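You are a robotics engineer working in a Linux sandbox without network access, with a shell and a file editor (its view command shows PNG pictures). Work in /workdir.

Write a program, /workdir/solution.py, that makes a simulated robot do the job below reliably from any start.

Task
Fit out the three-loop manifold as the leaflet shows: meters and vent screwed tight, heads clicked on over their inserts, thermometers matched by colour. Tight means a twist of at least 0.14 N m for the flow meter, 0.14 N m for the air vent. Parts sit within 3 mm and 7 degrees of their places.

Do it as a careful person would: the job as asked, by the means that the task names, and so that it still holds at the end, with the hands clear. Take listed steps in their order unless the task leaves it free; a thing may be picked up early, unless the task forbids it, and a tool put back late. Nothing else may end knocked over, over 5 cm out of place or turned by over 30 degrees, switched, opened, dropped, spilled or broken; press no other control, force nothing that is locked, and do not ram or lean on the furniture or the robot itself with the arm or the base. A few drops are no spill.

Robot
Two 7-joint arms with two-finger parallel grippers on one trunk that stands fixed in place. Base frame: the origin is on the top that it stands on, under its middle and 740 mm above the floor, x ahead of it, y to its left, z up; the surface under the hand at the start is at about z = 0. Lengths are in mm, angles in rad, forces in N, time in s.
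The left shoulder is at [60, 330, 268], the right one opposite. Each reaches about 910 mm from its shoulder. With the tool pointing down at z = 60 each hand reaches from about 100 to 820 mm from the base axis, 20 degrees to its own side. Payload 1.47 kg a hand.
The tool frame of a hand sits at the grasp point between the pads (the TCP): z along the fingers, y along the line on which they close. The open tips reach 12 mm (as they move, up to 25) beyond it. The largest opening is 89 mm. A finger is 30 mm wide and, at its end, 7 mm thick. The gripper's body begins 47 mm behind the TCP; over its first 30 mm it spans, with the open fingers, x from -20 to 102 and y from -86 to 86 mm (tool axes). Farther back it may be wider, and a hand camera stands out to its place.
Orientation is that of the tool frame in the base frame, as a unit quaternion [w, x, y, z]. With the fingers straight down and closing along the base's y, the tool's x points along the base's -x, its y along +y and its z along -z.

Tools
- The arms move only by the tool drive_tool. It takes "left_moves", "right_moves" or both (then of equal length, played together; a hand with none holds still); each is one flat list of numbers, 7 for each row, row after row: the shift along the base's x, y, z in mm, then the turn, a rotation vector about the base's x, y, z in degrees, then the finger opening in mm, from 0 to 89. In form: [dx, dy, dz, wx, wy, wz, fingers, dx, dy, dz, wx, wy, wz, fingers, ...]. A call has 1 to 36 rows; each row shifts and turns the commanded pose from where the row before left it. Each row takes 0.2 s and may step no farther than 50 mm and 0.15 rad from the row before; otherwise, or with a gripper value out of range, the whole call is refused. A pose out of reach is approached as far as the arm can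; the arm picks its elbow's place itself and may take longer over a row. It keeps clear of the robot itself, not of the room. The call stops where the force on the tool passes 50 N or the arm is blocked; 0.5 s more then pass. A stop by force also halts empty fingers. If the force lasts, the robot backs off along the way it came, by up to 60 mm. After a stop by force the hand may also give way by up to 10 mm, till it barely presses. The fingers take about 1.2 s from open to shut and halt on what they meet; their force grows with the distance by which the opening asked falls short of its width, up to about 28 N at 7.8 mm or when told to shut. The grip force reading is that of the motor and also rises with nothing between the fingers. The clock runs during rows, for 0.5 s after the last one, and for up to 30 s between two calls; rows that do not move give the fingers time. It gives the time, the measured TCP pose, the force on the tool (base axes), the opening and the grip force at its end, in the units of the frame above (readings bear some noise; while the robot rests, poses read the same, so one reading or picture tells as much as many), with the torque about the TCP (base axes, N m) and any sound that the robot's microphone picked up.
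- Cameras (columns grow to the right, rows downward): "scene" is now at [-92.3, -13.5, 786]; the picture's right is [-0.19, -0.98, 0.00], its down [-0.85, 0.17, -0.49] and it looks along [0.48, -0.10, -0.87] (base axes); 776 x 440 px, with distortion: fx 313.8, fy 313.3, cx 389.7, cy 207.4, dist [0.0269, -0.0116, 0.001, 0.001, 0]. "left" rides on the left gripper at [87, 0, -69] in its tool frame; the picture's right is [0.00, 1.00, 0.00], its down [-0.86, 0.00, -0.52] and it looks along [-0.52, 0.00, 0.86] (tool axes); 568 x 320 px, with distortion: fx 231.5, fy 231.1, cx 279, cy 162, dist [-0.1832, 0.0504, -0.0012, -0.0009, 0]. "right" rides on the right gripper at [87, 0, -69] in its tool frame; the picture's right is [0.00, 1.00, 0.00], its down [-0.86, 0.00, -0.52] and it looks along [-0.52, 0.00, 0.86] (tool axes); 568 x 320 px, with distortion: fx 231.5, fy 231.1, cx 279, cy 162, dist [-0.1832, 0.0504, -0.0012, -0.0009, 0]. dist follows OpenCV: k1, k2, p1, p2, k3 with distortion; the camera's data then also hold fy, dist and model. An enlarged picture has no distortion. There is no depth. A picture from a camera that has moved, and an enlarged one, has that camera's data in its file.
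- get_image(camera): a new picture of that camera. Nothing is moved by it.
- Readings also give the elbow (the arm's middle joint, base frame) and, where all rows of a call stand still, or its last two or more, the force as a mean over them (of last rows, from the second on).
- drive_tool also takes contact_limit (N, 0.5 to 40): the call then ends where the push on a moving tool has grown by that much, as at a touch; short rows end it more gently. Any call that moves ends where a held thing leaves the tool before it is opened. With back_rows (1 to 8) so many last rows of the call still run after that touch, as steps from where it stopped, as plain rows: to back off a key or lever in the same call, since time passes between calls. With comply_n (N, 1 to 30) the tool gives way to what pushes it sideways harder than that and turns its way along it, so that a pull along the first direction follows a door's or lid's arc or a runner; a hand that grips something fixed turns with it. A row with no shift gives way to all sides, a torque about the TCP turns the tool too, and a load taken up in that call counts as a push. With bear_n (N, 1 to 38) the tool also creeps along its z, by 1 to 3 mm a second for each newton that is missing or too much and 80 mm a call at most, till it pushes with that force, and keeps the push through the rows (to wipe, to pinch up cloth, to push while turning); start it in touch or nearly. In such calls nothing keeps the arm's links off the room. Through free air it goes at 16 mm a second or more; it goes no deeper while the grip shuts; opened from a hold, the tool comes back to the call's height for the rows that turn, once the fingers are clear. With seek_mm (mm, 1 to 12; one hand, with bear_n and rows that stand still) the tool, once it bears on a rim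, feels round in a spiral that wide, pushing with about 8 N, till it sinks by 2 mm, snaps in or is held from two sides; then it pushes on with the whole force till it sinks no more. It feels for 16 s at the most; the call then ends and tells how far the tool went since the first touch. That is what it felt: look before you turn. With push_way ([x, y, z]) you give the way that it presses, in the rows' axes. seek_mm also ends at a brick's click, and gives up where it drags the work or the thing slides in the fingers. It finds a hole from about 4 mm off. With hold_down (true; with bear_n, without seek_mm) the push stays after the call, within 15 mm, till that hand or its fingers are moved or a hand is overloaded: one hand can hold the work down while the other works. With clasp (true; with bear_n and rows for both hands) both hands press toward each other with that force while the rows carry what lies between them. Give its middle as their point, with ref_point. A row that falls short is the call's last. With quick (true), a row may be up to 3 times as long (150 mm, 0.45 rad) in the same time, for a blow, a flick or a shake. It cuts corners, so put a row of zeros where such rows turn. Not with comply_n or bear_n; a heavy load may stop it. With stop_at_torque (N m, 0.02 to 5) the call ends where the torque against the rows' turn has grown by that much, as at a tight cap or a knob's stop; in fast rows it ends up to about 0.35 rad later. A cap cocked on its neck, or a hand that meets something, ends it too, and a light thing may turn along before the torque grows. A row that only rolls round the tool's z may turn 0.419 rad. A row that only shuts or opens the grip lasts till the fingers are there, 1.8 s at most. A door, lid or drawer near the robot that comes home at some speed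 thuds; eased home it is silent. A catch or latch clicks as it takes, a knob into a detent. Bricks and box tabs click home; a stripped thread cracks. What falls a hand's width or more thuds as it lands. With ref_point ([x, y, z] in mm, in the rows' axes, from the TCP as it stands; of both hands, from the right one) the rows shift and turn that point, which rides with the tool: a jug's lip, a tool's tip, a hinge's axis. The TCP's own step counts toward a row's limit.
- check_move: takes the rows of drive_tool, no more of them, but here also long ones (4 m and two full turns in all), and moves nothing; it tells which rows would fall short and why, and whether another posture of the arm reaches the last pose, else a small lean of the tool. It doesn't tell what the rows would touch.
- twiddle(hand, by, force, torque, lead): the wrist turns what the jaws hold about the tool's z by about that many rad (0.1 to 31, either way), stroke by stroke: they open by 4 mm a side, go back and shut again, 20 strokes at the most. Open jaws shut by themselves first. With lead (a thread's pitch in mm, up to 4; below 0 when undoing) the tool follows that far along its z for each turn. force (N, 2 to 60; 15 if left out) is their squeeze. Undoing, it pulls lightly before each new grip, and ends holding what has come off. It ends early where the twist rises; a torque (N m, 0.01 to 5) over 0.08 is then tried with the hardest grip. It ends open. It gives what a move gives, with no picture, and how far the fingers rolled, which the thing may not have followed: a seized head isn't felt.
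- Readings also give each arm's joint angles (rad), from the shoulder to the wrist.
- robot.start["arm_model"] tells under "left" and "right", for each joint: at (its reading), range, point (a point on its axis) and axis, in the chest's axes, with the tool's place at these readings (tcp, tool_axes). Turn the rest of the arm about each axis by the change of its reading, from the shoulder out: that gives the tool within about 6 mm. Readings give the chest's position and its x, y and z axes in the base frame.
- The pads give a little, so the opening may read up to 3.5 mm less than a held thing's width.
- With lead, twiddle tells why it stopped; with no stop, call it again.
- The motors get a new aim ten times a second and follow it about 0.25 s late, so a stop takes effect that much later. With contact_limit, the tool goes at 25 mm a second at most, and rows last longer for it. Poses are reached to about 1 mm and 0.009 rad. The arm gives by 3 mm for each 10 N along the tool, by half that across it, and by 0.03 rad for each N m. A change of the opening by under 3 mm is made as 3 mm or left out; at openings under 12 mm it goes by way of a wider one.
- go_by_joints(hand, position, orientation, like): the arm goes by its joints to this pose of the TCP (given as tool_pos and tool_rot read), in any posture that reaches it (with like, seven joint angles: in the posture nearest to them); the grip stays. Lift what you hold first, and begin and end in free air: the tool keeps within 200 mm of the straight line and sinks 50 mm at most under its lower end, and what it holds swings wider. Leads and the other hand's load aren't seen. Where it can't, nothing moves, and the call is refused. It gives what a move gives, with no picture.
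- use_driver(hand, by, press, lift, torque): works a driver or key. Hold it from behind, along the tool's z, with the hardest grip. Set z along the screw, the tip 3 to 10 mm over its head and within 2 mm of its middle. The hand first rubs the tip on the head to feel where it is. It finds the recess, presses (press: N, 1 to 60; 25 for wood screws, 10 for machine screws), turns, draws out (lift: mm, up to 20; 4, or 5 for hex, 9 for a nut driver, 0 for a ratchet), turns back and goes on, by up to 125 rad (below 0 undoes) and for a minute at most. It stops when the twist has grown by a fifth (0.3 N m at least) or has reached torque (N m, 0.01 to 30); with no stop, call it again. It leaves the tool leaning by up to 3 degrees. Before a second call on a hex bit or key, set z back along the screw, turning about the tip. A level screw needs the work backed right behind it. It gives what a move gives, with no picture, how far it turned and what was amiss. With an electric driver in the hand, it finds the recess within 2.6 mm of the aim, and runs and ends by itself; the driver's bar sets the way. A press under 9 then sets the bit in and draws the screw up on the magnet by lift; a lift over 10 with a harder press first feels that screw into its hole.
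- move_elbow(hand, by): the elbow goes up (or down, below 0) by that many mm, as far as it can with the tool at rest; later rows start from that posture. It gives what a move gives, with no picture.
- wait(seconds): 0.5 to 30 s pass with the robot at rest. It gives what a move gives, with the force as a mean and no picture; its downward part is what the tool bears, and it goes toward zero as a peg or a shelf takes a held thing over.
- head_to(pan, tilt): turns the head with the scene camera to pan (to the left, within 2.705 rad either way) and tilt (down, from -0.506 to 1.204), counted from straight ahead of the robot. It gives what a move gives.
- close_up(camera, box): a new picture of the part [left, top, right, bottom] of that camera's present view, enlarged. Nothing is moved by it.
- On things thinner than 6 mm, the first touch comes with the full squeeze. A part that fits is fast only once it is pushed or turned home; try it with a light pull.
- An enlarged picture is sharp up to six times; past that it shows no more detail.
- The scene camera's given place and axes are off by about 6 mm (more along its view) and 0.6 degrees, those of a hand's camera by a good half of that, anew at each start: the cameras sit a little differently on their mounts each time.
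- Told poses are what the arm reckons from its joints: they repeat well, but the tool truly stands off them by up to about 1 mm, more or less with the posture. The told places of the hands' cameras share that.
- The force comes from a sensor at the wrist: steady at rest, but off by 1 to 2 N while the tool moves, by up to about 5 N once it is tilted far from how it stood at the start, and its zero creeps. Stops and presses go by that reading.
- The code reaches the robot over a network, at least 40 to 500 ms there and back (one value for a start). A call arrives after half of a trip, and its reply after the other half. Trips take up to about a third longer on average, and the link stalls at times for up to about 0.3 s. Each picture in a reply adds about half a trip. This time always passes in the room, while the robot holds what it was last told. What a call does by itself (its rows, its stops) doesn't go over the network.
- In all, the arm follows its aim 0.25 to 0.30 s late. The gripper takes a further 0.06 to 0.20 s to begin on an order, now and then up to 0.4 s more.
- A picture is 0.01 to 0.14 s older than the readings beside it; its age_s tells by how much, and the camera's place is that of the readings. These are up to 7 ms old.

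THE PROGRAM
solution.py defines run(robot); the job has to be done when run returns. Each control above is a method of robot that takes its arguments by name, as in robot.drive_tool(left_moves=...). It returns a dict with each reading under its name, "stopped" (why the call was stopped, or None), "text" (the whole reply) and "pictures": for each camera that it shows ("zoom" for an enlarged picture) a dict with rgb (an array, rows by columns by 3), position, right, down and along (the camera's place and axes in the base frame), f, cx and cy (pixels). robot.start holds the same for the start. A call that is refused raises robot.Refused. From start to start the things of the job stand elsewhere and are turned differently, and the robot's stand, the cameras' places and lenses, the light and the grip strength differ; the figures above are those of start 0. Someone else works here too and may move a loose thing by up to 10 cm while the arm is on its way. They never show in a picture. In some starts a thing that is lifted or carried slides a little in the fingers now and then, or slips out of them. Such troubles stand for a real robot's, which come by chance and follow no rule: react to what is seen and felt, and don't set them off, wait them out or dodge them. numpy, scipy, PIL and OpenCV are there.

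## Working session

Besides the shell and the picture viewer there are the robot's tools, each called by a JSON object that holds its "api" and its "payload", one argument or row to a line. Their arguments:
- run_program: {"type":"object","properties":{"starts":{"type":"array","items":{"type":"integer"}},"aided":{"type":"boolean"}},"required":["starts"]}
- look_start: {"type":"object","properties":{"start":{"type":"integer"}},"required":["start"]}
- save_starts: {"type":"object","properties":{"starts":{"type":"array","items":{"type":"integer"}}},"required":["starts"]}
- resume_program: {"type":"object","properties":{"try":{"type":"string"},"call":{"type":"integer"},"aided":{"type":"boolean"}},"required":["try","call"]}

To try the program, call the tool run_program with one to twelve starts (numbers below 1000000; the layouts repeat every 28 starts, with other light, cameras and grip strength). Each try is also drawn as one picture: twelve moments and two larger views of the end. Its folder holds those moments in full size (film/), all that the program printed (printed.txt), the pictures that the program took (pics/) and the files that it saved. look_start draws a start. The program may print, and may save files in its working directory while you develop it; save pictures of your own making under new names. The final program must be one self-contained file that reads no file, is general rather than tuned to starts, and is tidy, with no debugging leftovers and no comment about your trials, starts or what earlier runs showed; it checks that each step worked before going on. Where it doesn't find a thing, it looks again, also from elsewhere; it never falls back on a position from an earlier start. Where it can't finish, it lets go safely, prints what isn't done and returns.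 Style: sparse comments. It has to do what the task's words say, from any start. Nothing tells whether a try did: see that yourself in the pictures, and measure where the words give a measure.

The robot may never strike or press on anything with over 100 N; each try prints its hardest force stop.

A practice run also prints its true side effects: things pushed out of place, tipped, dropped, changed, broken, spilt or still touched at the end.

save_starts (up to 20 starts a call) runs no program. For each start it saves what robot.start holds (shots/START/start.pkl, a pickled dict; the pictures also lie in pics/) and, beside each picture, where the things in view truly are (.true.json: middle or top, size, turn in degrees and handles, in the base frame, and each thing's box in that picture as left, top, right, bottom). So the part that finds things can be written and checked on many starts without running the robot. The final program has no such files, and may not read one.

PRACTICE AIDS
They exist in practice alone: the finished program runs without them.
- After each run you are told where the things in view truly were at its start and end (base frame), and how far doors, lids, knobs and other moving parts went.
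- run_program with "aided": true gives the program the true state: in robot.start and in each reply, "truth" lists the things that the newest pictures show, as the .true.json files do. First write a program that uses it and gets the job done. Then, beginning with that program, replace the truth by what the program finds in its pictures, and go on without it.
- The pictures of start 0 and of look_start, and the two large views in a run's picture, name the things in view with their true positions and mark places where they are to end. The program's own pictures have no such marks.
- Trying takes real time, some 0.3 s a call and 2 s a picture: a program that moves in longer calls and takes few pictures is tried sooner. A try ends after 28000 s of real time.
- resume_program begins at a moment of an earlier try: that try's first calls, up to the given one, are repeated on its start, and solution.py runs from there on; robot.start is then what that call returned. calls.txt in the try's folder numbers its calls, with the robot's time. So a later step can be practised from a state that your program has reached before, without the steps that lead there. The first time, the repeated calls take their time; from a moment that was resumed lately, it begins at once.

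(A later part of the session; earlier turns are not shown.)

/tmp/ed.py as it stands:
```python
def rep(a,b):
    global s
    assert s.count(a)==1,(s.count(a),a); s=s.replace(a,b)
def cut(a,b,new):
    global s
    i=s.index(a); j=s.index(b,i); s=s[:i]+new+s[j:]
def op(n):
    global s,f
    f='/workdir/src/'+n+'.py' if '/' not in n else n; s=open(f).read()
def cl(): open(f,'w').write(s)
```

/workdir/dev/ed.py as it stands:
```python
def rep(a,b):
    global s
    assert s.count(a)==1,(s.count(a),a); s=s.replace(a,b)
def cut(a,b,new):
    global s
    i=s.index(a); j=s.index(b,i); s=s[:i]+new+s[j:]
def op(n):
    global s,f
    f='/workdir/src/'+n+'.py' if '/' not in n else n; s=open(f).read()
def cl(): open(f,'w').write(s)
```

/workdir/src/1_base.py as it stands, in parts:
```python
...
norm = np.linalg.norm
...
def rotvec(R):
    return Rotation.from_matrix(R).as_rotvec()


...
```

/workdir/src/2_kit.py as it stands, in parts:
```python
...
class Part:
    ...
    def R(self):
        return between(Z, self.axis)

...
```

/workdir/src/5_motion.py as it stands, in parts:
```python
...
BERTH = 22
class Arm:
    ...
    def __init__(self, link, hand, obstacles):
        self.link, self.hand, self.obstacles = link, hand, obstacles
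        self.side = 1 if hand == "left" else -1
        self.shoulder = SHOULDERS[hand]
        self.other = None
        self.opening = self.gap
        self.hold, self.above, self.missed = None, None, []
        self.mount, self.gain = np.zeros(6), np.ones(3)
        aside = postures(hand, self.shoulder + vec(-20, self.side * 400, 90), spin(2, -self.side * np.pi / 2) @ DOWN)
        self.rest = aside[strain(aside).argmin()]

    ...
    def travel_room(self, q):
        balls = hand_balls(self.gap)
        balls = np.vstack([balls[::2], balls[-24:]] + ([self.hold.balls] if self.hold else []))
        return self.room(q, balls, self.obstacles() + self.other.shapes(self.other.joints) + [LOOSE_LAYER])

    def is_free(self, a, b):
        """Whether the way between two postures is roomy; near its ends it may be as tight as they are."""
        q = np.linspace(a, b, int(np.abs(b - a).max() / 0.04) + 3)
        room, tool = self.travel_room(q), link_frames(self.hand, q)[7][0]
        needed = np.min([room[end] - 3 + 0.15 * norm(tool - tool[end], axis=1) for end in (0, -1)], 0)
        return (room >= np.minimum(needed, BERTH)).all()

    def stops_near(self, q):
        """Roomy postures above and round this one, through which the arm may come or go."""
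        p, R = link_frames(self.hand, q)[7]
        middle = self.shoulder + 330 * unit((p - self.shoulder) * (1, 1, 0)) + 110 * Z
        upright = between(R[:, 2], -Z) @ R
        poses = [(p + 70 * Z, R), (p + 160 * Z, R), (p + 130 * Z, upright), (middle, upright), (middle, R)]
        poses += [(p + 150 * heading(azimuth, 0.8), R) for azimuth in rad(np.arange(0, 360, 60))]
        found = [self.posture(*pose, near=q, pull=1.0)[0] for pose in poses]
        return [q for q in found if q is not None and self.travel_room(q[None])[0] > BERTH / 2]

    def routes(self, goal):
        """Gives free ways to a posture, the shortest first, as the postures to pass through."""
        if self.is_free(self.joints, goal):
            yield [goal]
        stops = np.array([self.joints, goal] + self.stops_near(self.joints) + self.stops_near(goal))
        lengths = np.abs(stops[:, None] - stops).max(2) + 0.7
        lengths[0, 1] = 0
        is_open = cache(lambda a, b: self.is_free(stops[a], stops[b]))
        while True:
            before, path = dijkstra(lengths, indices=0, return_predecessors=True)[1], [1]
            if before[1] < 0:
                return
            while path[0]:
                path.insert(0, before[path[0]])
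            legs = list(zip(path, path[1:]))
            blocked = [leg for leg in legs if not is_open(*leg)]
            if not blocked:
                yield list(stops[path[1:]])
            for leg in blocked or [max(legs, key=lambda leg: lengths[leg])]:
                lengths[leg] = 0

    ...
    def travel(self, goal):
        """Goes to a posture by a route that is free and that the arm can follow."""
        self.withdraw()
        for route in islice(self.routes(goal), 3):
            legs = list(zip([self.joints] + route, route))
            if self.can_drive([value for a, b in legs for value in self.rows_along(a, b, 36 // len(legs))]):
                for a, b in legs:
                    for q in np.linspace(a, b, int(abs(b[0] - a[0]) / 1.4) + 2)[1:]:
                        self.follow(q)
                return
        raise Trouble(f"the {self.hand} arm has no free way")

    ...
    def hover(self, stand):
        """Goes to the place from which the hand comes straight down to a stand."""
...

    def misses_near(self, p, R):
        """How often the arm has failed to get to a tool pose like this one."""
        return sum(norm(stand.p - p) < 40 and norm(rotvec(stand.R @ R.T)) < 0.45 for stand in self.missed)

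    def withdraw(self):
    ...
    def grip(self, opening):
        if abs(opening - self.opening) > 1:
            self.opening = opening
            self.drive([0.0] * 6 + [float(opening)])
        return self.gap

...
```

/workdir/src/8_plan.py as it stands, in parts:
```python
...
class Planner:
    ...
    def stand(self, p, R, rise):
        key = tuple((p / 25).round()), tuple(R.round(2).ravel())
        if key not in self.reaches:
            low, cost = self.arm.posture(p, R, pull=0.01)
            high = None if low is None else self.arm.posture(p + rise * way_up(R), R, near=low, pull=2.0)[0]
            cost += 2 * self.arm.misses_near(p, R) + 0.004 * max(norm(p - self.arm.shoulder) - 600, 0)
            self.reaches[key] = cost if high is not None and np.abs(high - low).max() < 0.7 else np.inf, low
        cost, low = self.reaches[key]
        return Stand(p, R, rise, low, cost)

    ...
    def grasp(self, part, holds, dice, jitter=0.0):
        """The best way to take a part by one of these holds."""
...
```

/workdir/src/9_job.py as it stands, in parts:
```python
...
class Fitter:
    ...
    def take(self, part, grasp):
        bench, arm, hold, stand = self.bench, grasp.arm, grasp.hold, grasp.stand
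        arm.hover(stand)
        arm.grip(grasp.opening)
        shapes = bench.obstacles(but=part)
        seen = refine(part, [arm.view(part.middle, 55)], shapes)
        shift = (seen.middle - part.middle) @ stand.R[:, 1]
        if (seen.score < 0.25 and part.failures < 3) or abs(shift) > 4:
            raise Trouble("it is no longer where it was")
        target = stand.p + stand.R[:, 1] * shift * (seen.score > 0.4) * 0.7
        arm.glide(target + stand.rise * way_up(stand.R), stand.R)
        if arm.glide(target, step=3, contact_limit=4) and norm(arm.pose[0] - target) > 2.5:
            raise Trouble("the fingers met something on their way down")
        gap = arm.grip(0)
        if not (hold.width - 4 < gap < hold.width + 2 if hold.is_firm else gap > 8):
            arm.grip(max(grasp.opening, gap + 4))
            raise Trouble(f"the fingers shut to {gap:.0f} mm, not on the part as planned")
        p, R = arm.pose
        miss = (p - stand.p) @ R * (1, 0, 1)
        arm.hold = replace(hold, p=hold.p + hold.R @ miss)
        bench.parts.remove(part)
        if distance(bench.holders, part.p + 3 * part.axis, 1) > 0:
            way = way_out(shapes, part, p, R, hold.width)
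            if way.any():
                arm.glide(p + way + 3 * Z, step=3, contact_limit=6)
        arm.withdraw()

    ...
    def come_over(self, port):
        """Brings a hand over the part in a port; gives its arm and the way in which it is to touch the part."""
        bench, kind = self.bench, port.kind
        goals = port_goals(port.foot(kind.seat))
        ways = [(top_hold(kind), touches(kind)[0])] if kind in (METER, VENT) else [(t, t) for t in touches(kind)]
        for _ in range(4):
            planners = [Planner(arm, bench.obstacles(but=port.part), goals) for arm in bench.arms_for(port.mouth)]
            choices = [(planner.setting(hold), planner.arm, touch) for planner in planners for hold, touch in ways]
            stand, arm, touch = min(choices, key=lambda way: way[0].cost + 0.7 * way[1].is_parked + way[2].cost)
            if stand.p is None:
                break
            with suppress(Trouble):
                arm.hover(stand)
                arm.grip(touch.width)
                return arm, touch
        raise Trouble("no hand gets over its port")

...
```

```bash
cd /workdir && cat src/6_scene.py | sed -n 1,106p; cat dev/harness.py; ls runs/025_start3/dump | head -80; cat dev/sum.py
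```

```text
# ---------------------------------------------------------------- finding the manifold and what stands round it

def best_place(view, marks, places):
    """Of places (x, y, yaw), the one at which marks (colour, weight, points) fit the picture best."""
    R, p = spin(2, places[:, 2]), places * (1, 1, 0)
    score = sum(weight * view.share(colour, carried(points, p, R)).mean(1) for colour, weight, points in marks)
    return places[score.argmax()], score.max()


def search_place(view, marks, xs, ys, yaws):
    place, _ = best_place(view, marks, grid(np.arange(*xs, 8), np.arange(*ys, 8), rad(np.arange(*yaws, 3))))
    fine = np.linspace(-1, 1, 9)
    place, score = best_place(view, marks, place + grid(8 * fine, 8 * fine, 0.06 * fine))
    return place * (1, 1, 0), spin(2, place[2]), score


def spot_manifold(view):
    mouths = np.array([mouth for kind, mouth in PORTS if kind in RIMS])
    marks = [(RED, 1, grid((31, 46, 61), [199], [95])), (BLUE, 1, grid((-61, -46, -31), [199], [75])),
             (BRASS, 1, np.vstack([mouths - 3 * Z, [(46, 175, 78), (-46, 175, 58)]])),
             (PALE, 0.5, grid([46], (-100, -32, 32, 100, 112), [80])),
             (PALE, 0.5, grid([-46], (-130, -100, -32, 32, 100), [60])),
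             (WOOD, 0.5, grid([-92], np.arange(-170, 225, 30), [12])),
             (TABLE, 0.5, np.vstack([grid([-110], np.arange(-170, 225, 30), [0]), grid((-90, -60), (-194, 243), [0])]))]
    return search_place(view, marks, (150, 480), (-420, 380), (-21, 22))


def spot_leaflet(view):
    """The leaflet stands like a tent; gives its shapes, thickened by what the place may be off."""
    depth, width, height = LEAFLET

    def face(ys, shares):
        y, share = grid(ys, shares).T
        return np.stack([depth * (share - 1), y, height * share], 1)

    across, sides, up = np.linspace(-0.9, 0.9, 12) * width, vec(-1, 1), (0.05, 0.15, 0.25, 0.35, 0.45)
    inside = [face(across, (0.02, 0.05)), face(sides * (width - 7), up), face(across, np.linspace(0.1, 0.9, 6))]
    outside = [grid((-depth - 7, -depth - 14), across, [0]), face(sides * (width + 9), up)]
    marks = [(PAPER, 1, points) for points in inside] + [(PAPER, -1, points) for points in outside]
    marks.append((TABLE, 0.5, outside[0]))
    p, R, _ = search_place(view, marks, (420, 760), (-450, 450), (-30, 31))
    lean = np.arctan2(depth, height)
    half = (5, width + 8, np.hypot(depth, height) / 2 + 3)
    shapes = [Shape((side * depth / 2, 0, height / 2), spin(1, -side * lean), half) for side in (-1, 1)]
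    shapes += [box((-share * depth, share * depth), (-width - 8, width + 8), (0, (1 - share) * height + 5))
               for share in (1, 0.7, 0.4)]
    return [shape.moved(p, R) for shape in shapes]


def spot_clutter(view):
    """The staple carton and the coil of pipe, where they are in sight."""
    shapes = []
    top = grid(np.linspace(-48, 48, 5), np.linspace(-73, 73, 7), [70])
    beside = np.vstack([grid([68], np.linspace(-73, 73, 7), [70]), grid([-66], np.linspace(-73, 73, 7), [0])])
    ends = grid(np.linspace(-48, 48, 5), (-1, 1), (0, 70)) * (1, 92, 1)
    marks = [(WOOD, 1, top), (WOOD, -0.5, beside), (WOOD, -0.3, ends), (TABLE, 0.2, beside)]
    p, R, score = search_place(view, marks, (450, 760), (-750, 750), (-24, 25))
    if score > 0.5:
        shapes.append(box((-63, 63), (-88, 88), (0, 74)).moved(p, R))
    ring = heading(np.linspace(0, 2 * np.pi, 24, endpoint=False), np.full(24, np.pi / 2)).T
    marks = [(RED, 0.5, ring * 110 + 22 * Z), (RED, 0.5, ring * 124 + 22 * Z), (RED, -0.5, ring * 75 + 22 * Z)]
    p, _, score = search_place(view, marks, (400, 800), (-800, 800), (0, 1))
    if score > 0.25:
        shapes += [rod(p + 120 * a + 25 * Z, p + 120 * b + 25 * Z, 27) for a, b in zip(ring[::2], np.roll(ring, -3, 0)[::2])]
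    return shapes


def fit_manifold(views, p, R):
    """Fits the manifold's place and the mounts of the hand cameras to the ports' rims in the views."""
    rims = [(mouth, RIMS[kind]) for kind, mouth in PORTS if kind in RIMS]
    start = np.concatenate([p[:2], [rotvec(R)[2]], np.zeros(12 + 2 * len(views))])
    sigma = np.concatenate([(15, 15, 0.05), (3, 3, 5, 0.006, 0.006, 0.006) * 2, np.full(2 * len(views), 0.5)])

    def place(x):
        return vec(*x[:2], 0), spin(2, x[2])

    def mount(x, hand):
        return x[3:9] if hand == HANDS[0] else x[9:15]

    def misses(x):
        p, R = place(x)
        return np.array([(views[k].project(p + R @ mouth, views[k].mounted(mount(x, views[k].camera))) - uv)
                         / views[k].scale(p + mouth) + x[15 + 2 * k:17 + 2 * k] for k, mouth, uv in sightings])

    x = start
    for span in (20, 4):
        sightings = []
        for k, view in enumerate(views):
            view.remount(mount(x, view.camera))
            for mouth, radii in rims:
                expected = p + R @ mouth
                if view.shows(view.project(expected), 20):
                    centre, score = find_rim(view, expected, radii, span)
                    if score > 0.3:
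                        sightings.append((k, mouth, view.project(centre)))
        if len(sightings) < 3 * len(views):
            raise Trouble("the manifold's ports are not to be seen")
        for loss in ("soft_l1", "cauchy"):
            x = least_squares(lambda y: np.concatenate([misses(y).ravel() / 0.6, (y - start) / sigma / 2]), x,
                              loss=loss, x_scale=sigma).x
        p, R = place(x)
    if np.median(norm(misses(x), axis=1)) > 0.6:
        raise Trouble("the manifold's ports do not fit its shape")
    return p, R, {hand: mount(x, hand) for hand in HANDS}
# ---- dev harness
import pickle as _pk, time as _tm, traceback as _tb, os as _os
_LOG = open('log.txt', 'w'); _S = dict(truth=[], pic=0, n=0, link=None); _os.makedirs('dump', exist_ok=True)
def L(*a):
    t = _S['link'].state['t'] if _S['link'] else 0
    print(f"{t:6.1f} #{_S['n']}", *a, file=_LOG, flush=True)
def _r(v, d=1): return np.round(np.asarray(v, float), d).tolist()
def _sh(s): return (s.centre, s.R, s.half, s.is_round)
def _vw(v): return dict(camera=v.camera, told=v.told, f=v.f, centre=v.centre, jpg=cv2.imencode('.png', v.raw)[1], eye=v.eye, R=v.R, gain=v.gain_, blinds=[_sh(s) for s in v.blinds], truth=v.truth_)
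def _pt(p): return (p.kind.name, p.p, p.axis, p.score, p.at_rest, p.sightings)
def _dump(tag, **k):
    name = f"{tag}_{_S['n']}_{len(_os.listdir('dump'))}"; _pk.dump(k, open(f'dump/{name}.pkl', 'wb')); return name
def _true(name, c, truth=None):
    T = [t for t in (truth or _S['truth']) if t['name'] == name]
    if not T: return 'T?'
    t = min(T, key=lambda t: norm(np.subtract(t['centre'], c)))
    return f"err {_r(c - np.array(t['centre']))} Ttilt {t['tilt']}"
def _ps(p, truth=None): return f"{p.kind.name} {_r(p.middle, 0)} tilt {np.degrees(angle_of(p.axis, Z)):.0f} sc {p.score:.2f} n{p.sightings} rest{int(p.at_rest)} {_true(p.kind.name, p.middle, truth)}"
_call = Link.call
def _c(self, name, **k):
    _S['link'] = self
    q0 = k.get('like') and self.state[k['hand'] + '_joint angles']; t0 = self.state['t']
    try: r = _call(self, name, **k)
    except Trouble as e: L('  REFUSED', k.get('hand'), str(e)[-45:], 'from', q0 and _r(q0, 3), 'to', q0 and _r(k['like'], 3)); raise
    if q0:
        q1 = r[k['hand'] + '_joint angles']; odd = np.abs(np.subtract(q1, k['like'])).max() > 0.6
        if odd or r['stopped']: L('    go_by', 'ODD' * int(odd), k['hand'][0], r[k['hand'] + '_tool_pos'], 'from', _r(q0, 3), 'to', _r(k['like'], 3), _r(q1, 2) if odd else '', f"dt {r['t'] - t0:.1f} dq {np.abs(np.subtract(q1, q0)).max():.1f}", r['stopped'] or '')
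    _S['n'] += 1
    if r.get('truth') and r.get('pictures'): _S['truth'] = r['truth']
    h = k.get('hand') or ('left' if 'left_moves' in k else 'right' if 'right_moves' in k else None)
    ex = [l[:110] for l in r['text'].split('\n') if l.startswith(('stopped', 'heard', 'fingers rolled', 'strokes')) or 'went since' in l]
    if name == 'check_move':
        if 'every row' not in r['text']: L('  check', r['text'][:300])
    elif h and not q0 and (ex or not _S.get('quiet')):
        mv = k.get(h + '_moves'); d = _r(np.reshape(mv, (-1, 7)).sum(0)[:6]) if mv else ''
        L('   ', name[:5], h[0], d, {a: b for a, b in k.items() if a not in ('hand', 'position', 'orientation', 'like') and 'moves' not in a} or '', '->', r[h + '_tool_pos'], 'gap', r[h + '_finger_gap'], 'F', r[h + '_ft_force'], ex or '')
    return r
Link.call = _c
_bal = View.balance
def _b(self, gain): self.gain_ = np.array(gain); self.truth_ = getattr(self, 'truth_', _S['truth']); _bal(self, gain)
View.balance = _b
_fp = find_parts
def find_parts(views, known, supports, dice, near=None):
    t0 = _tm.process_time(); out = _fp(views, known, supports, dice, near); truth = [t for v in views for t in v.truth_]
    L('FIND', len(views), near and _r(near[0], 0), f'{_tm.process_time() - t0:.1f}s', _dump('find', views=[_vw(v) for v in views], known=[_sh(s) for s in known], supports=[_sh(s) for s in supports], near=near, out=[_pt(p) for p in out]))
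    for p in out: L('      ', _ps(p, truth))
    return out
_fh = find_holder
def find_holder(half, views, known, before=None):
    s, h = _fh(half, views, known, before); L('HOLDER', _r(half), f'{s:.2f}', _r(h.centre), f'{np.degrees(rotvec(h.R)[2]):.0f}', _true('valve holder' if half[0] > 50 else 'meter holder', h.centre, [t for v in views for t in v.truth_])); return s, h
_fm = fit_manifold
def fit_manifold(views, p, R):
    o = _fm(views, p, R); L('MANIFOLD', len(views), _r(p), _r(o[0]), _r(np.degrees(rotvec(o[1])[2])), {h: _r(m * (1, 1, 1, 57, 57, 57), 2) for h, m in o[2].items()}); return o
_fo = fit_hold
def fit_hold(hold, view, p, R):
    global fit_edges
    fe = fit_edges; fits = []
    def spy(*a, **k): f = fe(*a, **k); fits.append(f); return f
    fit_edges = spy
    try: new = _fo(hold, view, p, R)
    finally: fit_edges = fe
    m = lambda h: h.part_at(p, R)[0] + h.part_at(p, R)[1][:, 2] * h.kind.body.length / 2
    L('HOLD', hold.kind.name, 'sup', _r([f.support for f in fits], 2), 'n', fits[0].count, 'dfoot', _r(new.part_at(p, R)[0] - hold.part_at(p, R)[0]), 'dang', _r(np.degrees(angle_of(new.R[2], hold.R[2]))), 'before', _true(hold.kind.name, m(hold)), 'after', _true(hold.kind.name, m(new)), 'tilt', _r(np.degrees(angle_of(new.part_at(p, R)[1][:, 2], Z))),
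      _dump('hold', view=_vw(view), p=p, R=R, hold=(hold.kind.name, hold.p, hold.R, hold.width), new=(new.p, new.R)))
    return new
def _wrap(cls, name, show):
    f = getattr(cls, name)
    def g(self, *a, **k):
        L(name.upper(), show(self, *a, **k))
        try: out = f(self, *a, **k)
        except Trouble as e: L('!!', name, e); raise
        if isinstance(out, float): L('  =', name, round(out, 1))
        return out
    setattr(cls, name, g)
_tl = lambda R: f"tilt {np.degrees(np.arccos(-R[2, 2])):.0f}"
_wrap(Fitter, 'take', lambda s, part, g: f"{_ps(part)} arm {g.arm.hand} cost {g.cost:.1f} w {g.hold.width} firm {g.hold.is_firm} open {g.opening} at {_r(g.stand.p)} {_tl(g.stand.R)} set {_r(g.setting.p)} {_tl(g.setting.R)}")
_wrap(Fitter, 'fetch', lambda s, port, n: f"{port.kind.name} {n}")
_wrap(Fitter, 'set_in', lambda s, arm, port, st: _r(port.mouth))
_wrap(Fitter, 'put_down', lambda s, *a: '')
_wrap(Fitter, 'unblock', lambda s, *a: '')
_wrap(Fitter, 'let_go', lambda s, arm: f"foot {_r(s.held_part(arm).p)}")
_wrap(Fitter, 'enter', lambda s, arm, port: _r(port.mouth))
_wrap(Arm, 'hover', lambda s, st: f"{s.hand} {_r(st.p, 0)} {_tl(st.R)}")
_wrap(Fitter, 'fasten', lambda s, port: port.kind.name)
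_wrap(Fitter, 'feel', lambda s, arm, port, t: _tl(arm.pose[1]))
_wrap(Fitter, 'recover', lambda s: '')
_wrap(Bench, 'search', lambda s, kind: kind.name)
_pr = Arm.press
def _p(self, force, depth):
    _S['quiet'] = True; tr = []; dr = self.drive; p0, f0 = self.pose[0], self.force
    def spy(*a, **k): r = dr(*a, **k); tr.append((self.pose[0] - p0, self.force - f0, self.gap)); return r
    self.drive = spy
    try: out = _pr(self, force, depth)
    finally: del self.drive; _S['quiet'] = False
    if tr: L('PRESS', self.hand[0], force, _r(depth), 'snap' * out, 'Fz', [int(f[2]) for _, f, _ in tr], 'lat', _r(max(norm(f[:2]) for _, f, _ in tr)), 'drift', _r(max(norm(p[:2]) for p, _, _ in tr)), 'sunk', _r(-tr[-1][0][2]), 'gap', tr[-1][2])
    return out
Arm.press = _p
_pl = Fitter.plan
def _pn(self, part, holds, goals_for):
    t0 = _tm.process_time(); g = _pl(self, part, holds, goals_for); b = _S['bench'] = self.bench
    L('PLAN', part.kind.name, len(holds), f'cost {g.cost:.1f} {_tm.process_time() - t0:.1f}s', _dump('plan', part=_pt(part), parts=[_pt(p) for p in b.parts], ports=[(p.kind.name, p.mouth, p.part and _pt(p.part), p.is_done) for p in b.ports], manifold=[_sh(s) for s in b.manifold], clutter=[_sh(s) for s in b.clutter], holders=[_sh(s) for s in b.holders], overview=_vw(b.overview), state={k: v for k, v in b.link.state.items() if k.startswith(('left_', 'right_'))}) if g.cost > 4 else '')
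    return g
Fitter.plan = _pn
_tr = Arm.travel
def _t(self, goal):
    t0 = _S['link'].state['t'] if _S['link'] else 0; _S['quiet'] = True
    try: _tr(self, goal)
    except Trouble as e: L('!! travel', self.hand, e, 'from', _r(self.joints, 3), 'to', _r(goal, 3), _r(link_frames(self.hand, goal)[7][0], 0)); raise
    finally: _S['quiet'] = False
    d = np.abs(self.joints - goal).max()
    L('    TRAVEL', 'ODD' * int(d > .4), self.hand[0], _r(self.pose[0], 0), f"dev {d:.2f} dt {_S['link'].state['t'] - t0:.1f}", *((_r(goal, 2), _r(self.joints, 2)) if d > .2 else ()))
Arm.travel = _t
_rf = refine
def refine(part, views, blinds):
    out = _rf(part, views, blinds)
    import sys
    if sys._getframe(1).f_code.co_name != 'identify':
        L('LAST', _ps(out), 'shift', _r(out.middle - part.middle), _dump('last', views=[_vw(v) for v in views], part=_pt(part), out=_pt(out), blinds=[_sh(s) for s in blinds]))
    return out
_run = run
def run(robot):
    t0 = _tm.time()
    try: _run(robot)
    except Exception: L(_tb.format_exc()); print(_tb.format_exc()[-900:])
    b = _S.get('bench')
    if b and b.ports:
        _S['link'].call('get_image', camera='scene'); bad = []
        for port in b.ports:
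            c = port.foot(port.kind.seat) + Z * port.kind.body.length / 2
            T = [t for t in _S['truth'] if t['name'] == port.kind.name and norm(c - t['centre']) < 30]
            L('END', port.kind.name, [(_r(t['centre'] - c), t['tilt']) for t in T])
            if T and (norm(T[0]['centre'] - c) > 2 or T[0]['tilt'] > 3): bad.append((port.kind.name, _r(T[0]['centre'] - c), T[0]['tilt']))
        if bad: print('OFF', bad)
    print(f"sim {_S['link'].state['t']:.0f} real {_tm.time() - t0:.0f} cpu {_tm.process_time():.0f}")
find_114_5.pkl
find_163_9.pkl
find_187_12.pkl
find_234_16.pkl
find_260_19.pkl
find_308_23.pkl
find_360_28.pkl
find_378_30.pkl
find_384_31.pkl
find_443_35.pkl
find_514_39.pkl
find_580_43.pkl
find_637_47.pkl
find_679_60.pkl
find_724_68.pkl
find_791_72.pkl
find_83_0.pkl
find_83_1.pkl
find_859_76.pkl
find_89_2.pkl
find_908_80.pkl
hold_125_7.pkl
hold_134_8.pkl
hold_199_14.pkl
hold_206_15.pkl
hold_272_21.pkl
hold_279_22.pkl
hold_318_26.pkl
hold_325_27.pkl
hold_403_33.pkl
hold_410_34.pkl
hold_462_37.pkl
hold_468_38.pkl
hold_534_41.pkl
hold_540_42.pkl
hold_591_45.pkl
hold_600_46.pkl
hold_651_49.pkl
hold_652_50.pkl
hold_653_51.pkl
hold_654_52.pkl
hold_655_53.pkl
hold_656_54.pkl
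hold_657_55.pkl
hold_658_56.pkl
hold_659_57.pkl
hold_660_58.pkl
hold_661_59.pkl
hold_690_62.pkl
hold_697_63.pkl
hold_703_64.pkl
hold_705_65.pkl
hold_707_66.pkl
hold_709_67.pkl
hold_734_70.pkl
hold_741_71.pkl
hold_802_74.pkl
hold_809_75.pkl
hold_878_78.pkl
hold_884_79.pkl
hold_919_82.pkl
hold_925_83.pkl
last_120_6.pkl
last_169_11.pkl
last_194_13.pkl
last_240_18.pkl
last_267_20.pkl
last_313_25.pkl
last_366_29.pkl
last_398_32.pkl
last_457_36.pkl
last_529_40.pkl
last_586_44.pkl
last_646_48.pkl
last_685_61.pkl
last_729_69.pkl
last_797_73.pkl
last_873_77.pkl
last_914_81.pkl
last_95_4.pkl
import sys,glob,re
for d in sorted(glob.glob(f'/workdir/runs/{sys.argv[1]}_*'),key=lambda d:int(d.split('start')[1])):
    if len(sys.argv)>2 and d.split('start')[1] not in sys.argv[2:]: continue
    T=open(d+'/log.txt').read().split('\n'); out=[]; last=None
    for n,l in enumerate(T,1):
        m=re.match(r' *([\d.]+) #(\d+) +(.*)',l)
        if not m: continue
        b=m[3]
        k=None
        if b.startswith('!!') and b.split()[1] in('fetch','fasten','put_down'): k=b[3:70]
        elif b.startswith(('SEARCH','UNBLOCK')): k=b[:22]
        elif 'passed its' in b: k='FORCE '+b[:60]
        elif 'left the tool' in b: k='SLIP'
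        elif 'heard' in b and 'snap' not in b: k=re.search(r"heard[^']*",b)[0]
        elif 'seek_mm' in b: k='SEEK'
        elif 'go_by' in b: k='GOBY'
        elif b.startswith('HOLD ') and 'dfoot [0.0, 0.0, 0.0]' not in b: k='SLID '+re.search(r'dfoot .*? dang [\d.]+',b)[0]
        if k and k!=last: out.append(f'{n}:{k}')
        if k: last=k
    c=lambda w: sum(w in l for l in T)
    print(d.split('/')[-1],f"take {c(' TAKE ')} put {c('PUT_DOWN')} noway {c('!! travel')}",' | '.join(out)[:int(1500 if len(sys.argv)>2 else 600)])
```

```bash
cd /workdir && grep -n "TRAVEL\|!! travel\|TAKE\|HOVER" runs/025_start3/log.txt | awk -F'#' '{split($2,a," "); if (a[1]>=630 && a[1]<=690) print}' | cut -c1-260 | head -40
```

```text
536:1586.6 #631     TRAVEL  r [255.0, -643.0, 217.0] dev 0.01 dt 9.9
538:1594.1 #636     TRAVEL  r [321.0, -654.0, 207.0] dev 0.00 dt 5.1
543:1594.1 #637 TAKE actuator head [289.0, -661.0, 20.0] tilt 90 sc 0.63 n2 rest1 err [0.1, -0.2, 0.3] Ttilt 90 arm right cost 1.8 w 40 firm True open 54.0 at [295.4, -643.8, 32.7] tilt 45 set [197.3, -232.9, 117.6] tilt 45
544:1594.1 #637 HOVER right [295.0, -644.0, 33.0] tilt 45
545:1608.8 #643     TRAVEL  r [294.0, -644.0, 112.0] dev 0.04 dt 14.7
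554:1625.6 #651 HOVER right [197.0, -233.0, 118.0] tilt 45
555:1625.6 #651 !! travel right the right arm has no free way from [1.098, 0.911, -1.534, 2.731, 0.394, 0.344, 1.161] to [0.888, -0.355, 0.082, 2.58, -0.221, 1.664, -0.289] [197.0, -233.0, 188.0]
558:1625.6 #652 HOVER right [191.0, -234.0, 118.0] tilt 45
559:1625.6 #652 !! travel right the right arm has no free way from [1.098, 0.911, -1.534, 2.731, 0.394, 0.344, 1.161] to [1.168, -0.537, 0.091, 2.729, -0.367, 1.626, -0.492] [191.0, -234.0, 188.0]
562:1625.6 #653 HOVER right [205.0, -245.0, 118.0] tilt 45
563:1625.6 #653 !! travel right the right arm has no free way from [1.098, 0.911, -1.534, 2.731, 0.394, 0.344, 1.161] to [0.457, -0.327, -0.193, 2.549, 0.149, 1.671, 0.255] [205.0, -245.0, 188.0]
566:1625.6 #654 HOVER right [197.0, -234.0, 118.0] tilt 45
567:1625.6 #654 !! travel right the right arm has no free way from [1.098, 0.911, -1.534, 2.731, 0.394, 0.344, 1.161] to [0.892, -0.358, 0.078, 2.582, -0.222, 1.665, -0.289] [197.0, -234.0, 188.0]
575:1625.6 #656 HOVER right [100.0, -661.0, 46.0] tilt 45
576:1625.6 #656 !! travel right the right arm has no free way from [1.098, 0.911, -1.534, 2.731, 0.394, 0.344, 1.161] to [-1.465, 0.343, -0.03, 1.965, 0.062, 1.617, 0.051] [100.0, -661.0, 125.0]
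579:1625.6 #657 HOVER right [108.0, -658.0, 46.0] tilt 45
580:1625.6 #657 !! travel right the right arm has no free way from [1.098, 0.911, -1.534, 2.731, 0.394, 0.344, 1.161] to [-1.085, 0.272, -0.132, 2.082, -0.271, 1.524, -0.323] [108.0, -658.0, 125.0]
583:1625.6 #658 HOVER right [233.0, -658.0, 46.0] tilt 45
584:1625.6 #658 !! travel right the right arm has no free way from [1.098, 0.911, -1.534, 2.731, 0.394, 0.344, 1.161] to [-0.897, 0.441, -0.104, 1.823, -0.114, 1.65, -0.187] [233.0, -658.0, 125.0]
587:1625.6 #659 HOVER right [225.0, -661.0, 46.0] tilt 45
588:1625.6 #659 !! travel right the right arm has no free way from [1.098, 0.911, -1.534, 2.731, 0.394, 0.344, 1.161] to [-1.203, 0.415, -0.061, 1.862, 0.237, 1.628, 0.221] [225.0, -661.0, 125.0]
594:1625.6 #661 HOVER right [92.0, -658.0, 46.0] tilt 45
595:1652.4 #666     TRAVEL ODD r [91.0, -659.0, 126.0] dev 0.98 dt 26.8 [-1.72, 0.21, -0.05, 2.18, 0.42, 1.46, 0.39] [-0.81, 0.38, -1.02, 2.14, 0.62, 1.61, 0.18]
602:1672.3 #674     TRAVEL  r [76.0, -619.0, 224.0] dev 0.02 dt 7.1
604:1678.0 #678     TRAVEL  r [125.0, -673.0, 216.0] dev 0.07 dt 3.6
608:1678.0 #679 TAKE actuator head [101.0, -648.0, 27.0] tilt 1 sc 0.71 n2 rest1 err [-0.4, 0.8, 0.0] Ttilt 0 arm right cost 0.9 w 40 firm True open 54.0 at [97.3, -645.3, 45.3] tilt 14 set [196.6, -240.5, 117.2] tilt 15
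609:1678.0 #679 HOVER right [97.0, -645.0, 45.0] tilt 14
610:1688.0 #682     TRAVEL  r [98.0, -645.0, 112.0] dev 0.01 dt 10.0
619:1703.2 #690 HOVER right [197.0, -241.0, 117.0] tilt 15
```

```bash
cd /workdir && cp -r src /tmp/src_backup3 && cat > /tmp/e.py <<'EOF'
exec(open('/workdir/dev/ed.py').read())
op('5_motion')
rep("self.hold, self.above, self.missed = None, None, []\n", "self.hold, self.above, self.missed, self.trail = None, None, [], []\n")
rep("""        stops = np.array([self.joints, goal] + self.stops_near(self.joints) + self.stops_near(goal))
""","""        stops = [self.joints, goal] + self.stops_near(self.joints) + self.stops_near(goal)
        stops = np.array(stops + [q for q in self.trail[-6:] + [self.rest] if self.is_roomy(q)])
""")
rep("""        return [q for q in found if q is not None and self.travel_room(q[None])[0] > BERTH / 2]
""","""        return [q for q in found if q is not None and self.is_roomy(q)]
""")
rep("""    def is_free(self, a, b):""","""    def is_roomy(self, q):
        return self.travel_room(q[None])[0] > BERTH / 2

    def is_free(self, a, b):""")
rep("""                for a, b in legs:
                    for q in""","""                for a, b in legs:
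                    self.trail.append(a)
                    for q in""")
rep('''        """How often the arm has failed to get to a tool pose like this one."""
        return sum(norm(stand.p - p) < 40 and norm(rotvec(stand.R @ R.T)) < 0.45 for stand in self.missed)
''','''        """The cost of a tool pose for being like those that the arm has failed to get to."""
        return 2 * sum(norm(stand.p - p) < 40 and norm(rotvec(stand.R @ R.T)) < 0.45 for stand in self.missed) ** 2
''')
rep("def misses_near(","def doubt(")
cl()
op('8_plan')
rep("2 * self.arm.misses_near(p, R)","self.arm.doubt(p, R)")
cl()
op('9_job')
rep("""        arm.hover(stand)
        arm.grip(grasp.opening)
""","""        arm.grip(grasp.opening)
        arm.hover(stand)
""")
rep("""                arm.hover(stand)
                arm.grip(touch.width)
""","""                arm.grip(touch.width)
                arm.hover(stand)
""")
cl()
EOF
python3 /tmp/e.py; ls runs/025_start3/dump | grep plan; sed -n 1,207p src/3_view.py
```

```text
plan_163_10.pkl
plan_234_17.pkl
plan_308_24.pkl
plan_89_3.pkl


# ---------------------------------------------------------------- pictures

class View:
    """An undistorted picture with its camera and a map for each colour of the kit."""

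    def __init__(self, picture, camera, gain, mount, blinds=()):
        self.camera, self.blinds = camera, list(blinds)
        axes = np.stack([picture["right"], picture["down"], picture["along"]], 1)
        self.told = np.array(picture["position"], float), turn(rotvec(axes))
        self.f, self.centre = picture["f"], vec(picture["cx"], picture["cy"])
        self.raw = picture["rgb"]
        self.size = vec(self.raw.shape[1], self.raw.shape[0])
        self.remount(mount)
        self.balance(gain)

    def mounted(self, mount):
        p, R = self.told
        return p + R @ mount[:3], R @ turn(mount[3:])

    def remount(self, mount):
        self.eye, self.R = self.mounted(mount)

    def balance(self, gain):
        self.image = (self.raw + np.float32(4)) * np.asarray(gain, np.float32)
        soft = cv2.GaussianBlur(self.image, (0, 0), 0.8)
        r, g, b = np.log(soft).transpose(2, 0, 1)
        u, v = r - g, b - g
        lit = sigmoid((soft[..., 1] - 62) / 6)
        blue = sigmoid((v - u - 0.4) / 0.06)
        red = sigmoid((u - 0.58) / 0.06) * sigmoid((v + 0.52) / 0.06)
        brass = sigmoid((-v - 0.53) / 0.03) * (1 - red)
        neutral = sigmoid((v - u + 0.22) / 0.03) * (1 - blue)
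        pink = sigmoid((v + 0.14) / 0.02) * sigmoid((u - 0.12) / 0.03) * (1 - 0.4 * red)
        warm = (1 - neutral) * (1 - blue) * (1 - red) * (1 - brass) * sigmoid((u - 0.03) / 0.03)
        wood = sigmoid((-v - 0.31) / 0.025 + (g - np.log(98)) / 0.08)
        paper = sigmoid((soft[..., 2] - 108) / 8) * sigmoid((u + 0.05) / 0.02)
        self.maps = np.stack([brass, red, blue, neutral * lit, np.maximum(neutral * lit, pink), neutral * (1 - lit),
                              warm * wood, warm * (1 - wood), paper]).astype(np.float32)

    def project(self, points, pose=None):
        eye, R = pose or (self.eye, self.R)
        local = (points - eye) @ R
        return self.centre + self.f * local[..., :2] / np.maximum(local[..., 2:], 1)

    def scale(self, point):
        """Pixels per mm at a point."""
        return self.f / max((point - self.eye) @ self.R[:, 2], 1)

    def shows(self, uv, border=0.0):
        return ((uv >= border) & (uv <= self.size - 1 - border)).all(-1)

    def on_level(self, uv, z):
        """Where the rays through these pixels meet the height z."""
        slope = (np.asarray(uv, float) - self.centre) / self.f
        rays = slope @ self.R[:, :2].T + self.R[:, 2]
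        return self.eye + rays * ((z - self.eye[2]) / np.minimum(rays[..., 2:], -1e-3))

    def share(self, colour, points):
        """How much each point's pixel looks like the colour; 0 outside the picture."""
        uv = self.project(points)
        u, v = np.moveaxis(np.clip(uv.round(), 0, self.size - 1).astype(int), -1, 0)
        return self.maps[colour][v, u] * self.shows(uv)


def sample(image, uv):
    uv = uv.astype(np.float32)
    return cv2.remap(image, uv[..., 0], uv[..., 1], cv2.INTER_LINEAR, borderMode=cv2.BORDER_REPLICATE)


def summit(left, mid, right):
    """Where the parabola through three values peaks, in steps from the middle one."""
    return np.clip((right - left) / (4 * mid - 2 * left - 2 * right + 1e-9), -1, 1)


def correlate(image, kernel):
    return cv2.matchTemplate(image.astype(np.float32), kernel.astype(np.float32), cv2.TM_CCORR)


def table_gain(view, spots):
    """The colour gains that bring the table, the commonest warm colour at these spots, to its usual shade."""
    uv = view.project(spots)
    colours = sample(cv2.blur(view.raw + np.float32(4), (3, 3)), uv[view.shows(uv)][None])[0]
    hues = np.log(colours[:, [0, 2]] / colours[:, 1:2])
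    alike = norm(hues[:, None] - hues, axis=2) < 0.04
    warmth = hues[:, 0] - hues[:, 1]
    typical = np.argmax(alike.sum(1) * (0.01 + (warmth > 0.12) * (warmth < 0.62)))
    return vec(104, 84, 68) / np.median(colours[alike[typical]], 0)


def find_rim(view, centre, radii, span, grain=1 / 3):
    """Looks for a flat, level ring near a place: where it is and how well it matches."""
    count, half = int((radii[0] + span + 2) / grain), int((radii[0] + 1.5) / grain)
    ticks = grain * np.arange(-count, count + 1)
    uv = view.project(centre + grid(ticks, ticks, [0])).reshape(len(ticks), -1, 2)
    patch = cv2.GaussianBlur(sample(view.image, uv), (0, 0), 1.0)
    gx, gy = (np.gradient(patch, grain, axis=k) / (patch.mean(2, keepdims=True) + 30) for k in (0, 1))
    xx, yy, xy = (gx * gx).sum(2), (gy * gy).sum(2), (gx * gy).sum(2)
    size = np.sqrt(xx + yy) + 1e-6
    weight = view.shows(uv, 1) / (size * (size + 0.15))
    x, y = np.meshgrid(*[grain * np.arange(-half, half + 1)] * 2, indexing="ij")
    outer, inner, flat = (np.exp(-0.5 * ((np.hypot(x, y) - r) / 0.3) ** 2) for r in (*radii, np.mean(radii)))
    edges, angle = outer / outer.sum() + inner / inner.sum(), 2 * np.arctan2(y, x)
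    score = (correlate((xx - yy) * weight, edges * np.cos(angle)) + correlate(2 * xy * weight, edges * np.sin(angle))
             - correlate((xx + yy) * weight, flat / flat.sum()))
    i, j = np.add(np.unravel_index(score[1:-1, 1:-1].argmax(), np.subtract(score.shape, 2)), 1)
    offset = vec(i + summit(*score[i - 1:i + 2, j]), j + summit(*score[i, j - 1:j + 2])) + half - count
    return centre + grain * vec(*offset, 0), score[i, j]


def edge_candidates(view, uv, normals, colours, span):
    """Colour steps within span pixels along each normal: their places and strengths."""
    pitch = max(0.6, span / 14)
    offsets = pitch * np.arange(-int(span / pitch) - 2, int(span / pitch) + 3)
    line = uv[:, None] + normals[:, None] * offsets[:, None]
    across = normals[:, None, ::-1] * vec(1, -1) * max(1.0, pitch)
    soft = cv2.GaussianBlur(view.image, (0, 0), max(0.7, 0.6 * pitch))
    profile = sum(sample(soft, line + k * across) for k in (-1, 0, 1)) / 3
    step = norm(profile[:, 2:] - profile[:, :-2], axis=2)
    left, mid, right = step[:, :-2], step[:, 1:-1], step[:, 2:]
    peak = (mid >= left) & (mid > right)
    places = offsets[2:-2] + pitch * np.where(peak, summit(left, mid, right), 0)
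    mid = mid / (profile[:, 2:-2].mean(2) + 25)
    match = np.zeros(mid.shape)
    reach = normals[:, None] * max(2.0, 1.3 * pitch)
    for colour in np.unique(colours):
        own = colours == colour
        inner = sample(view.maps[colour], line[own, 2:-2] - reach[own])
        outer = sample(view.maps[colour], line[own, 2:-2] + reach[own])
        match[own] = inner * (1 - 0.55 * outer)
    strength = peak * mid ** 2 / (mid ** 2 + 0.09 ** 2) * (0.2 + 0.8 * match)
    return places, strength * view.shows(line[:, 2:-2], 1)


@dataclass
class Fit:
    x: np.ndarray
    support: float
    count: int
    spread: np.ndarray
    shifts: np.ndarray


def fit_edges(body, views, pose_of, x, sigma, spans, camera_of=None, blinds=(), step=1.5, slack=0.4):
    """Moves the parameters x until the body's edges lie on colour steps in all views.

    pose_of(x) places the body, camera_of(x, view) the cameras. The start of x is also
    its prior, with deviations sigma. Each view may be off sideways by about slack, and blur
    may make the body look a little larger or smaller.
    """
    camera_of = camera_of or (lambda _, view: None)
    size = len(x)
    prior = np.concatenate([x, np.zeros(2 * len(views) + 1)])
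    sigma = np.concatenate([sigma, np.full(2 * len(views), slack), [0.3]])
    state = prior.copy()
    result = Fit(x, 0.0, 0, sigma[:size], state[size:])
    for span in spans:
        p, R = pose_of(state[:size])
        nudged = [state[:size] + 1e-3 * sigma[k] * np.eye(size)[k] for k in range(size)]
        poses = [pose_of(other) for other in nudged]
        tracks = []
        for k, view in enumerate(views):
            camera = camera_of(state[:size], view)
            local, tangents, inward, colours = body.outline((view.eye - p) @ R, step)
            points = p + local @ R.T
            uv = view.project(points, camera)
            keep = view.shows(uv, 3)
            keep[keep] = ~hidden(view.blinds, points[keep], view.eye, 1.0, 0.5, norm(view.eye - p), 60)
            keep[keep] = ~hidden(blinds, points[keep], view.eye, -0.5)
            if keep.sum() < 6:
                continue
            local, points, uv = local[keep], points[keep], uv[keep]
            normals = unit(view.project(points + 0.1 * tangents[keep] @ R.T, camera) - uv)[:, ::-1] * vec(1, -1)
            own_side = view.project(points + 0.1 * inward[keep] @ R.T, camera) - uv
            normals *= np.where((normals * own_side).sum(1) > 0, -1, 1)[:, None]
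            scale = view.scale(points.mean(0))
            J = np.zeros((len(uv), len(state)))
            for j, (pj, Rj) in enumerate(poses):
                moved = view.project(pj + local @ Rj.T, camera_of(nudged[j], view)) - uv
                J[:, j] = (moved * normals).sum(1) / (scale * 1e-3 * sigma[j])
            J[:, size + 2 * k:size + 2 * k + 2] = normals
            J[:, -1] = 1 / scale
            uv = uv + scale * state[size + 2 * k:size + 2 * k + 2] + state[-1] * normals
            places, strength = edge_candidates(view, uv, normals, colours[keep], max(span * scale, 2.5))
            tracks.append((J, places / scale, strength, max(0.25, 0.7 / scale)))
        if not tracks:
            break
        delta = np.zeros(len(state))
        for width in np.geomspace(span / 2, span / 6, 6):
            H = np.diag(sigma ** -2.0)
            g = (prior - state) / sigma ** 2
            support = []
            for J, places, strength, grain in tracks:
                miss = places - (J @ delta)[:, None]
                weight = strength * np.exp(-0.5 * (miss / max(width, grain)) ** 2)
                share = weight / (weight.sum(1, keepdims=True) + 0.15)
                trust = 0.25 / (grain ** 2 + 0.1 * width ** 2)
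                H += trust * (J.T * share.sum(1)) @ J
                g += trust * J.T @ (share * places).sum(1)
                support.append((strength * np.exp(-0.5 * (miss / (1.6 * grain)) ** 2)).max(1))
            delta = np.linalg.solve(H, g)
        state += delta
        support = np.concatenate(support)
        spread = np.sqrt(np.diag(np.linalg.inv(H)))
        result = Fit(state[:size].copy(), support.mean(), len(support), spread[:size], state[size:].copy())
    return result
```

```bash
cd /workdir && ls dev; cat dev/util.py | head -30; ls runs/*/dump/hold* | wc -l; nproc; grep -h "HOLD " runs/02[45]*/log.txt | sed -E 's/.*HOLD ([a-z ]+) sup \[([^]]*)\].*/\1 \2/' | awk -F' ' '{print $1,$2,$3+0}' | tr -d ',' | sort | awk '{k=$1" "$2; n[k]++; a[k,n[k]]=$3} END{for(k in n) print k,n[k],a[k,1],a[k,2],a[k,3],a[k,int(n[k]/10)+1],a[k,int(n[k]/2)+1],a[k,n[k]]}'
```

```text
base0.py
build.py
col0.py
collect.py
data.py
dbg.py
dims.py
ed.py
evalfind.py
evalplan.py
evalports.py
exp0.py
find0.py
fitman.py
fitman2.py
harness.py
kin0.py
label.py
labels.pkl
logs.py
mk.sh
ringt.py
selfcol.py
show.py
sum.py
tri.py
util.py
import glob,pickle,sys,time,os
def load_src(upto='9'):
    return ''.join(open(f).read() for f in sorted(glob.glob('/workdir/src/*.py')) if os.path.basename(f)[0]<=upto)
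def draw(view,items,zoom=1):
    import cv2,numpy as np
    im=np.clip(view.image*1.2,0,255).astype('u1')[:,:,::-1].copy()
    if zoom!=1: im=cv2.resize(im,None,fx=zoom,fy=zoom,interpolation=cv2.INTER_CUBIC)
    for body,p,R,*col in items:
        pts=body.outline((view.eye-p)@R,0.8*max(1,2/view.scale(p)/zoom))[0]
        for u,v in (view.project(p+pts@R.T)+.5)*zoom-.5:
            if abs(u)<5000 and abs(v)<5000: cv2.circle(im,(int(round(u)),int(round(v))),0,col[0] if col else (0,255,0),-1)
    return im
def tile(ims,cols,out='/tmp/m.png'):
    import cv2,numpy as np
    h=max(i.shape[0] for i in ims);w=max(i.shape[1] for i in ims)
    M=np.zeros(((len(ims)+cols-1)//cols*h,cols*w,3),'u1')
    for k,i in enumerate(ims): M[k//cols*h:k//cols*h+i.shape[0],k%cols*w:k%cols*w+i.shape[1]]=i
    cv2.imwrite(out,M)
def wire(view,shapes,im=None,col=(0,255,0),zoom=1):
    import cv2,numpy as np,itertools
    if im is None:
        im=np.clip(view.image*1.2,0,255).astype('u1')[:,:,::-1].copy()
        if zoom!=1: im=cv2.resize(im,None,fx=zoom,fy=zoom,interpolation=cv2.INTER_CUBIC)
    def line(P):
        if ((P-view.eye)@view.R[:,2]).min()<10: return
        cv2.polylines(im,[(((view.project(P)+.5)*zoom-.5)*16).astype(np.int32)],False,col,1,cv2.LINE_AA,4)
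    for s in shapes:
        if s.is_round:
            a=np.linspace(0,6.29,32)
            for z in(-1,1): line(s.centre+(np.stack([np.cos(a),np.sin(a),0*a+z],1)*s.half)@s.R.T)
354
2
red thermometer 19 0.36 0.47 0.49 0.47 0.62 0.88
valve insert 58 0.39 0.39 0.4 0.44 0.6 0.77
blue thermometer 18 0.31 0.34 0.34 0.34 0.75 0.9
flow meter 106 0.3 0.31 0.33 0.38 0.54 0.72
air vent 26 0.45 0.5 0.5 0.5 0.57 0.72
actuator head 75 0.08 0.09 0.09 0.23 0.49 0.85
```

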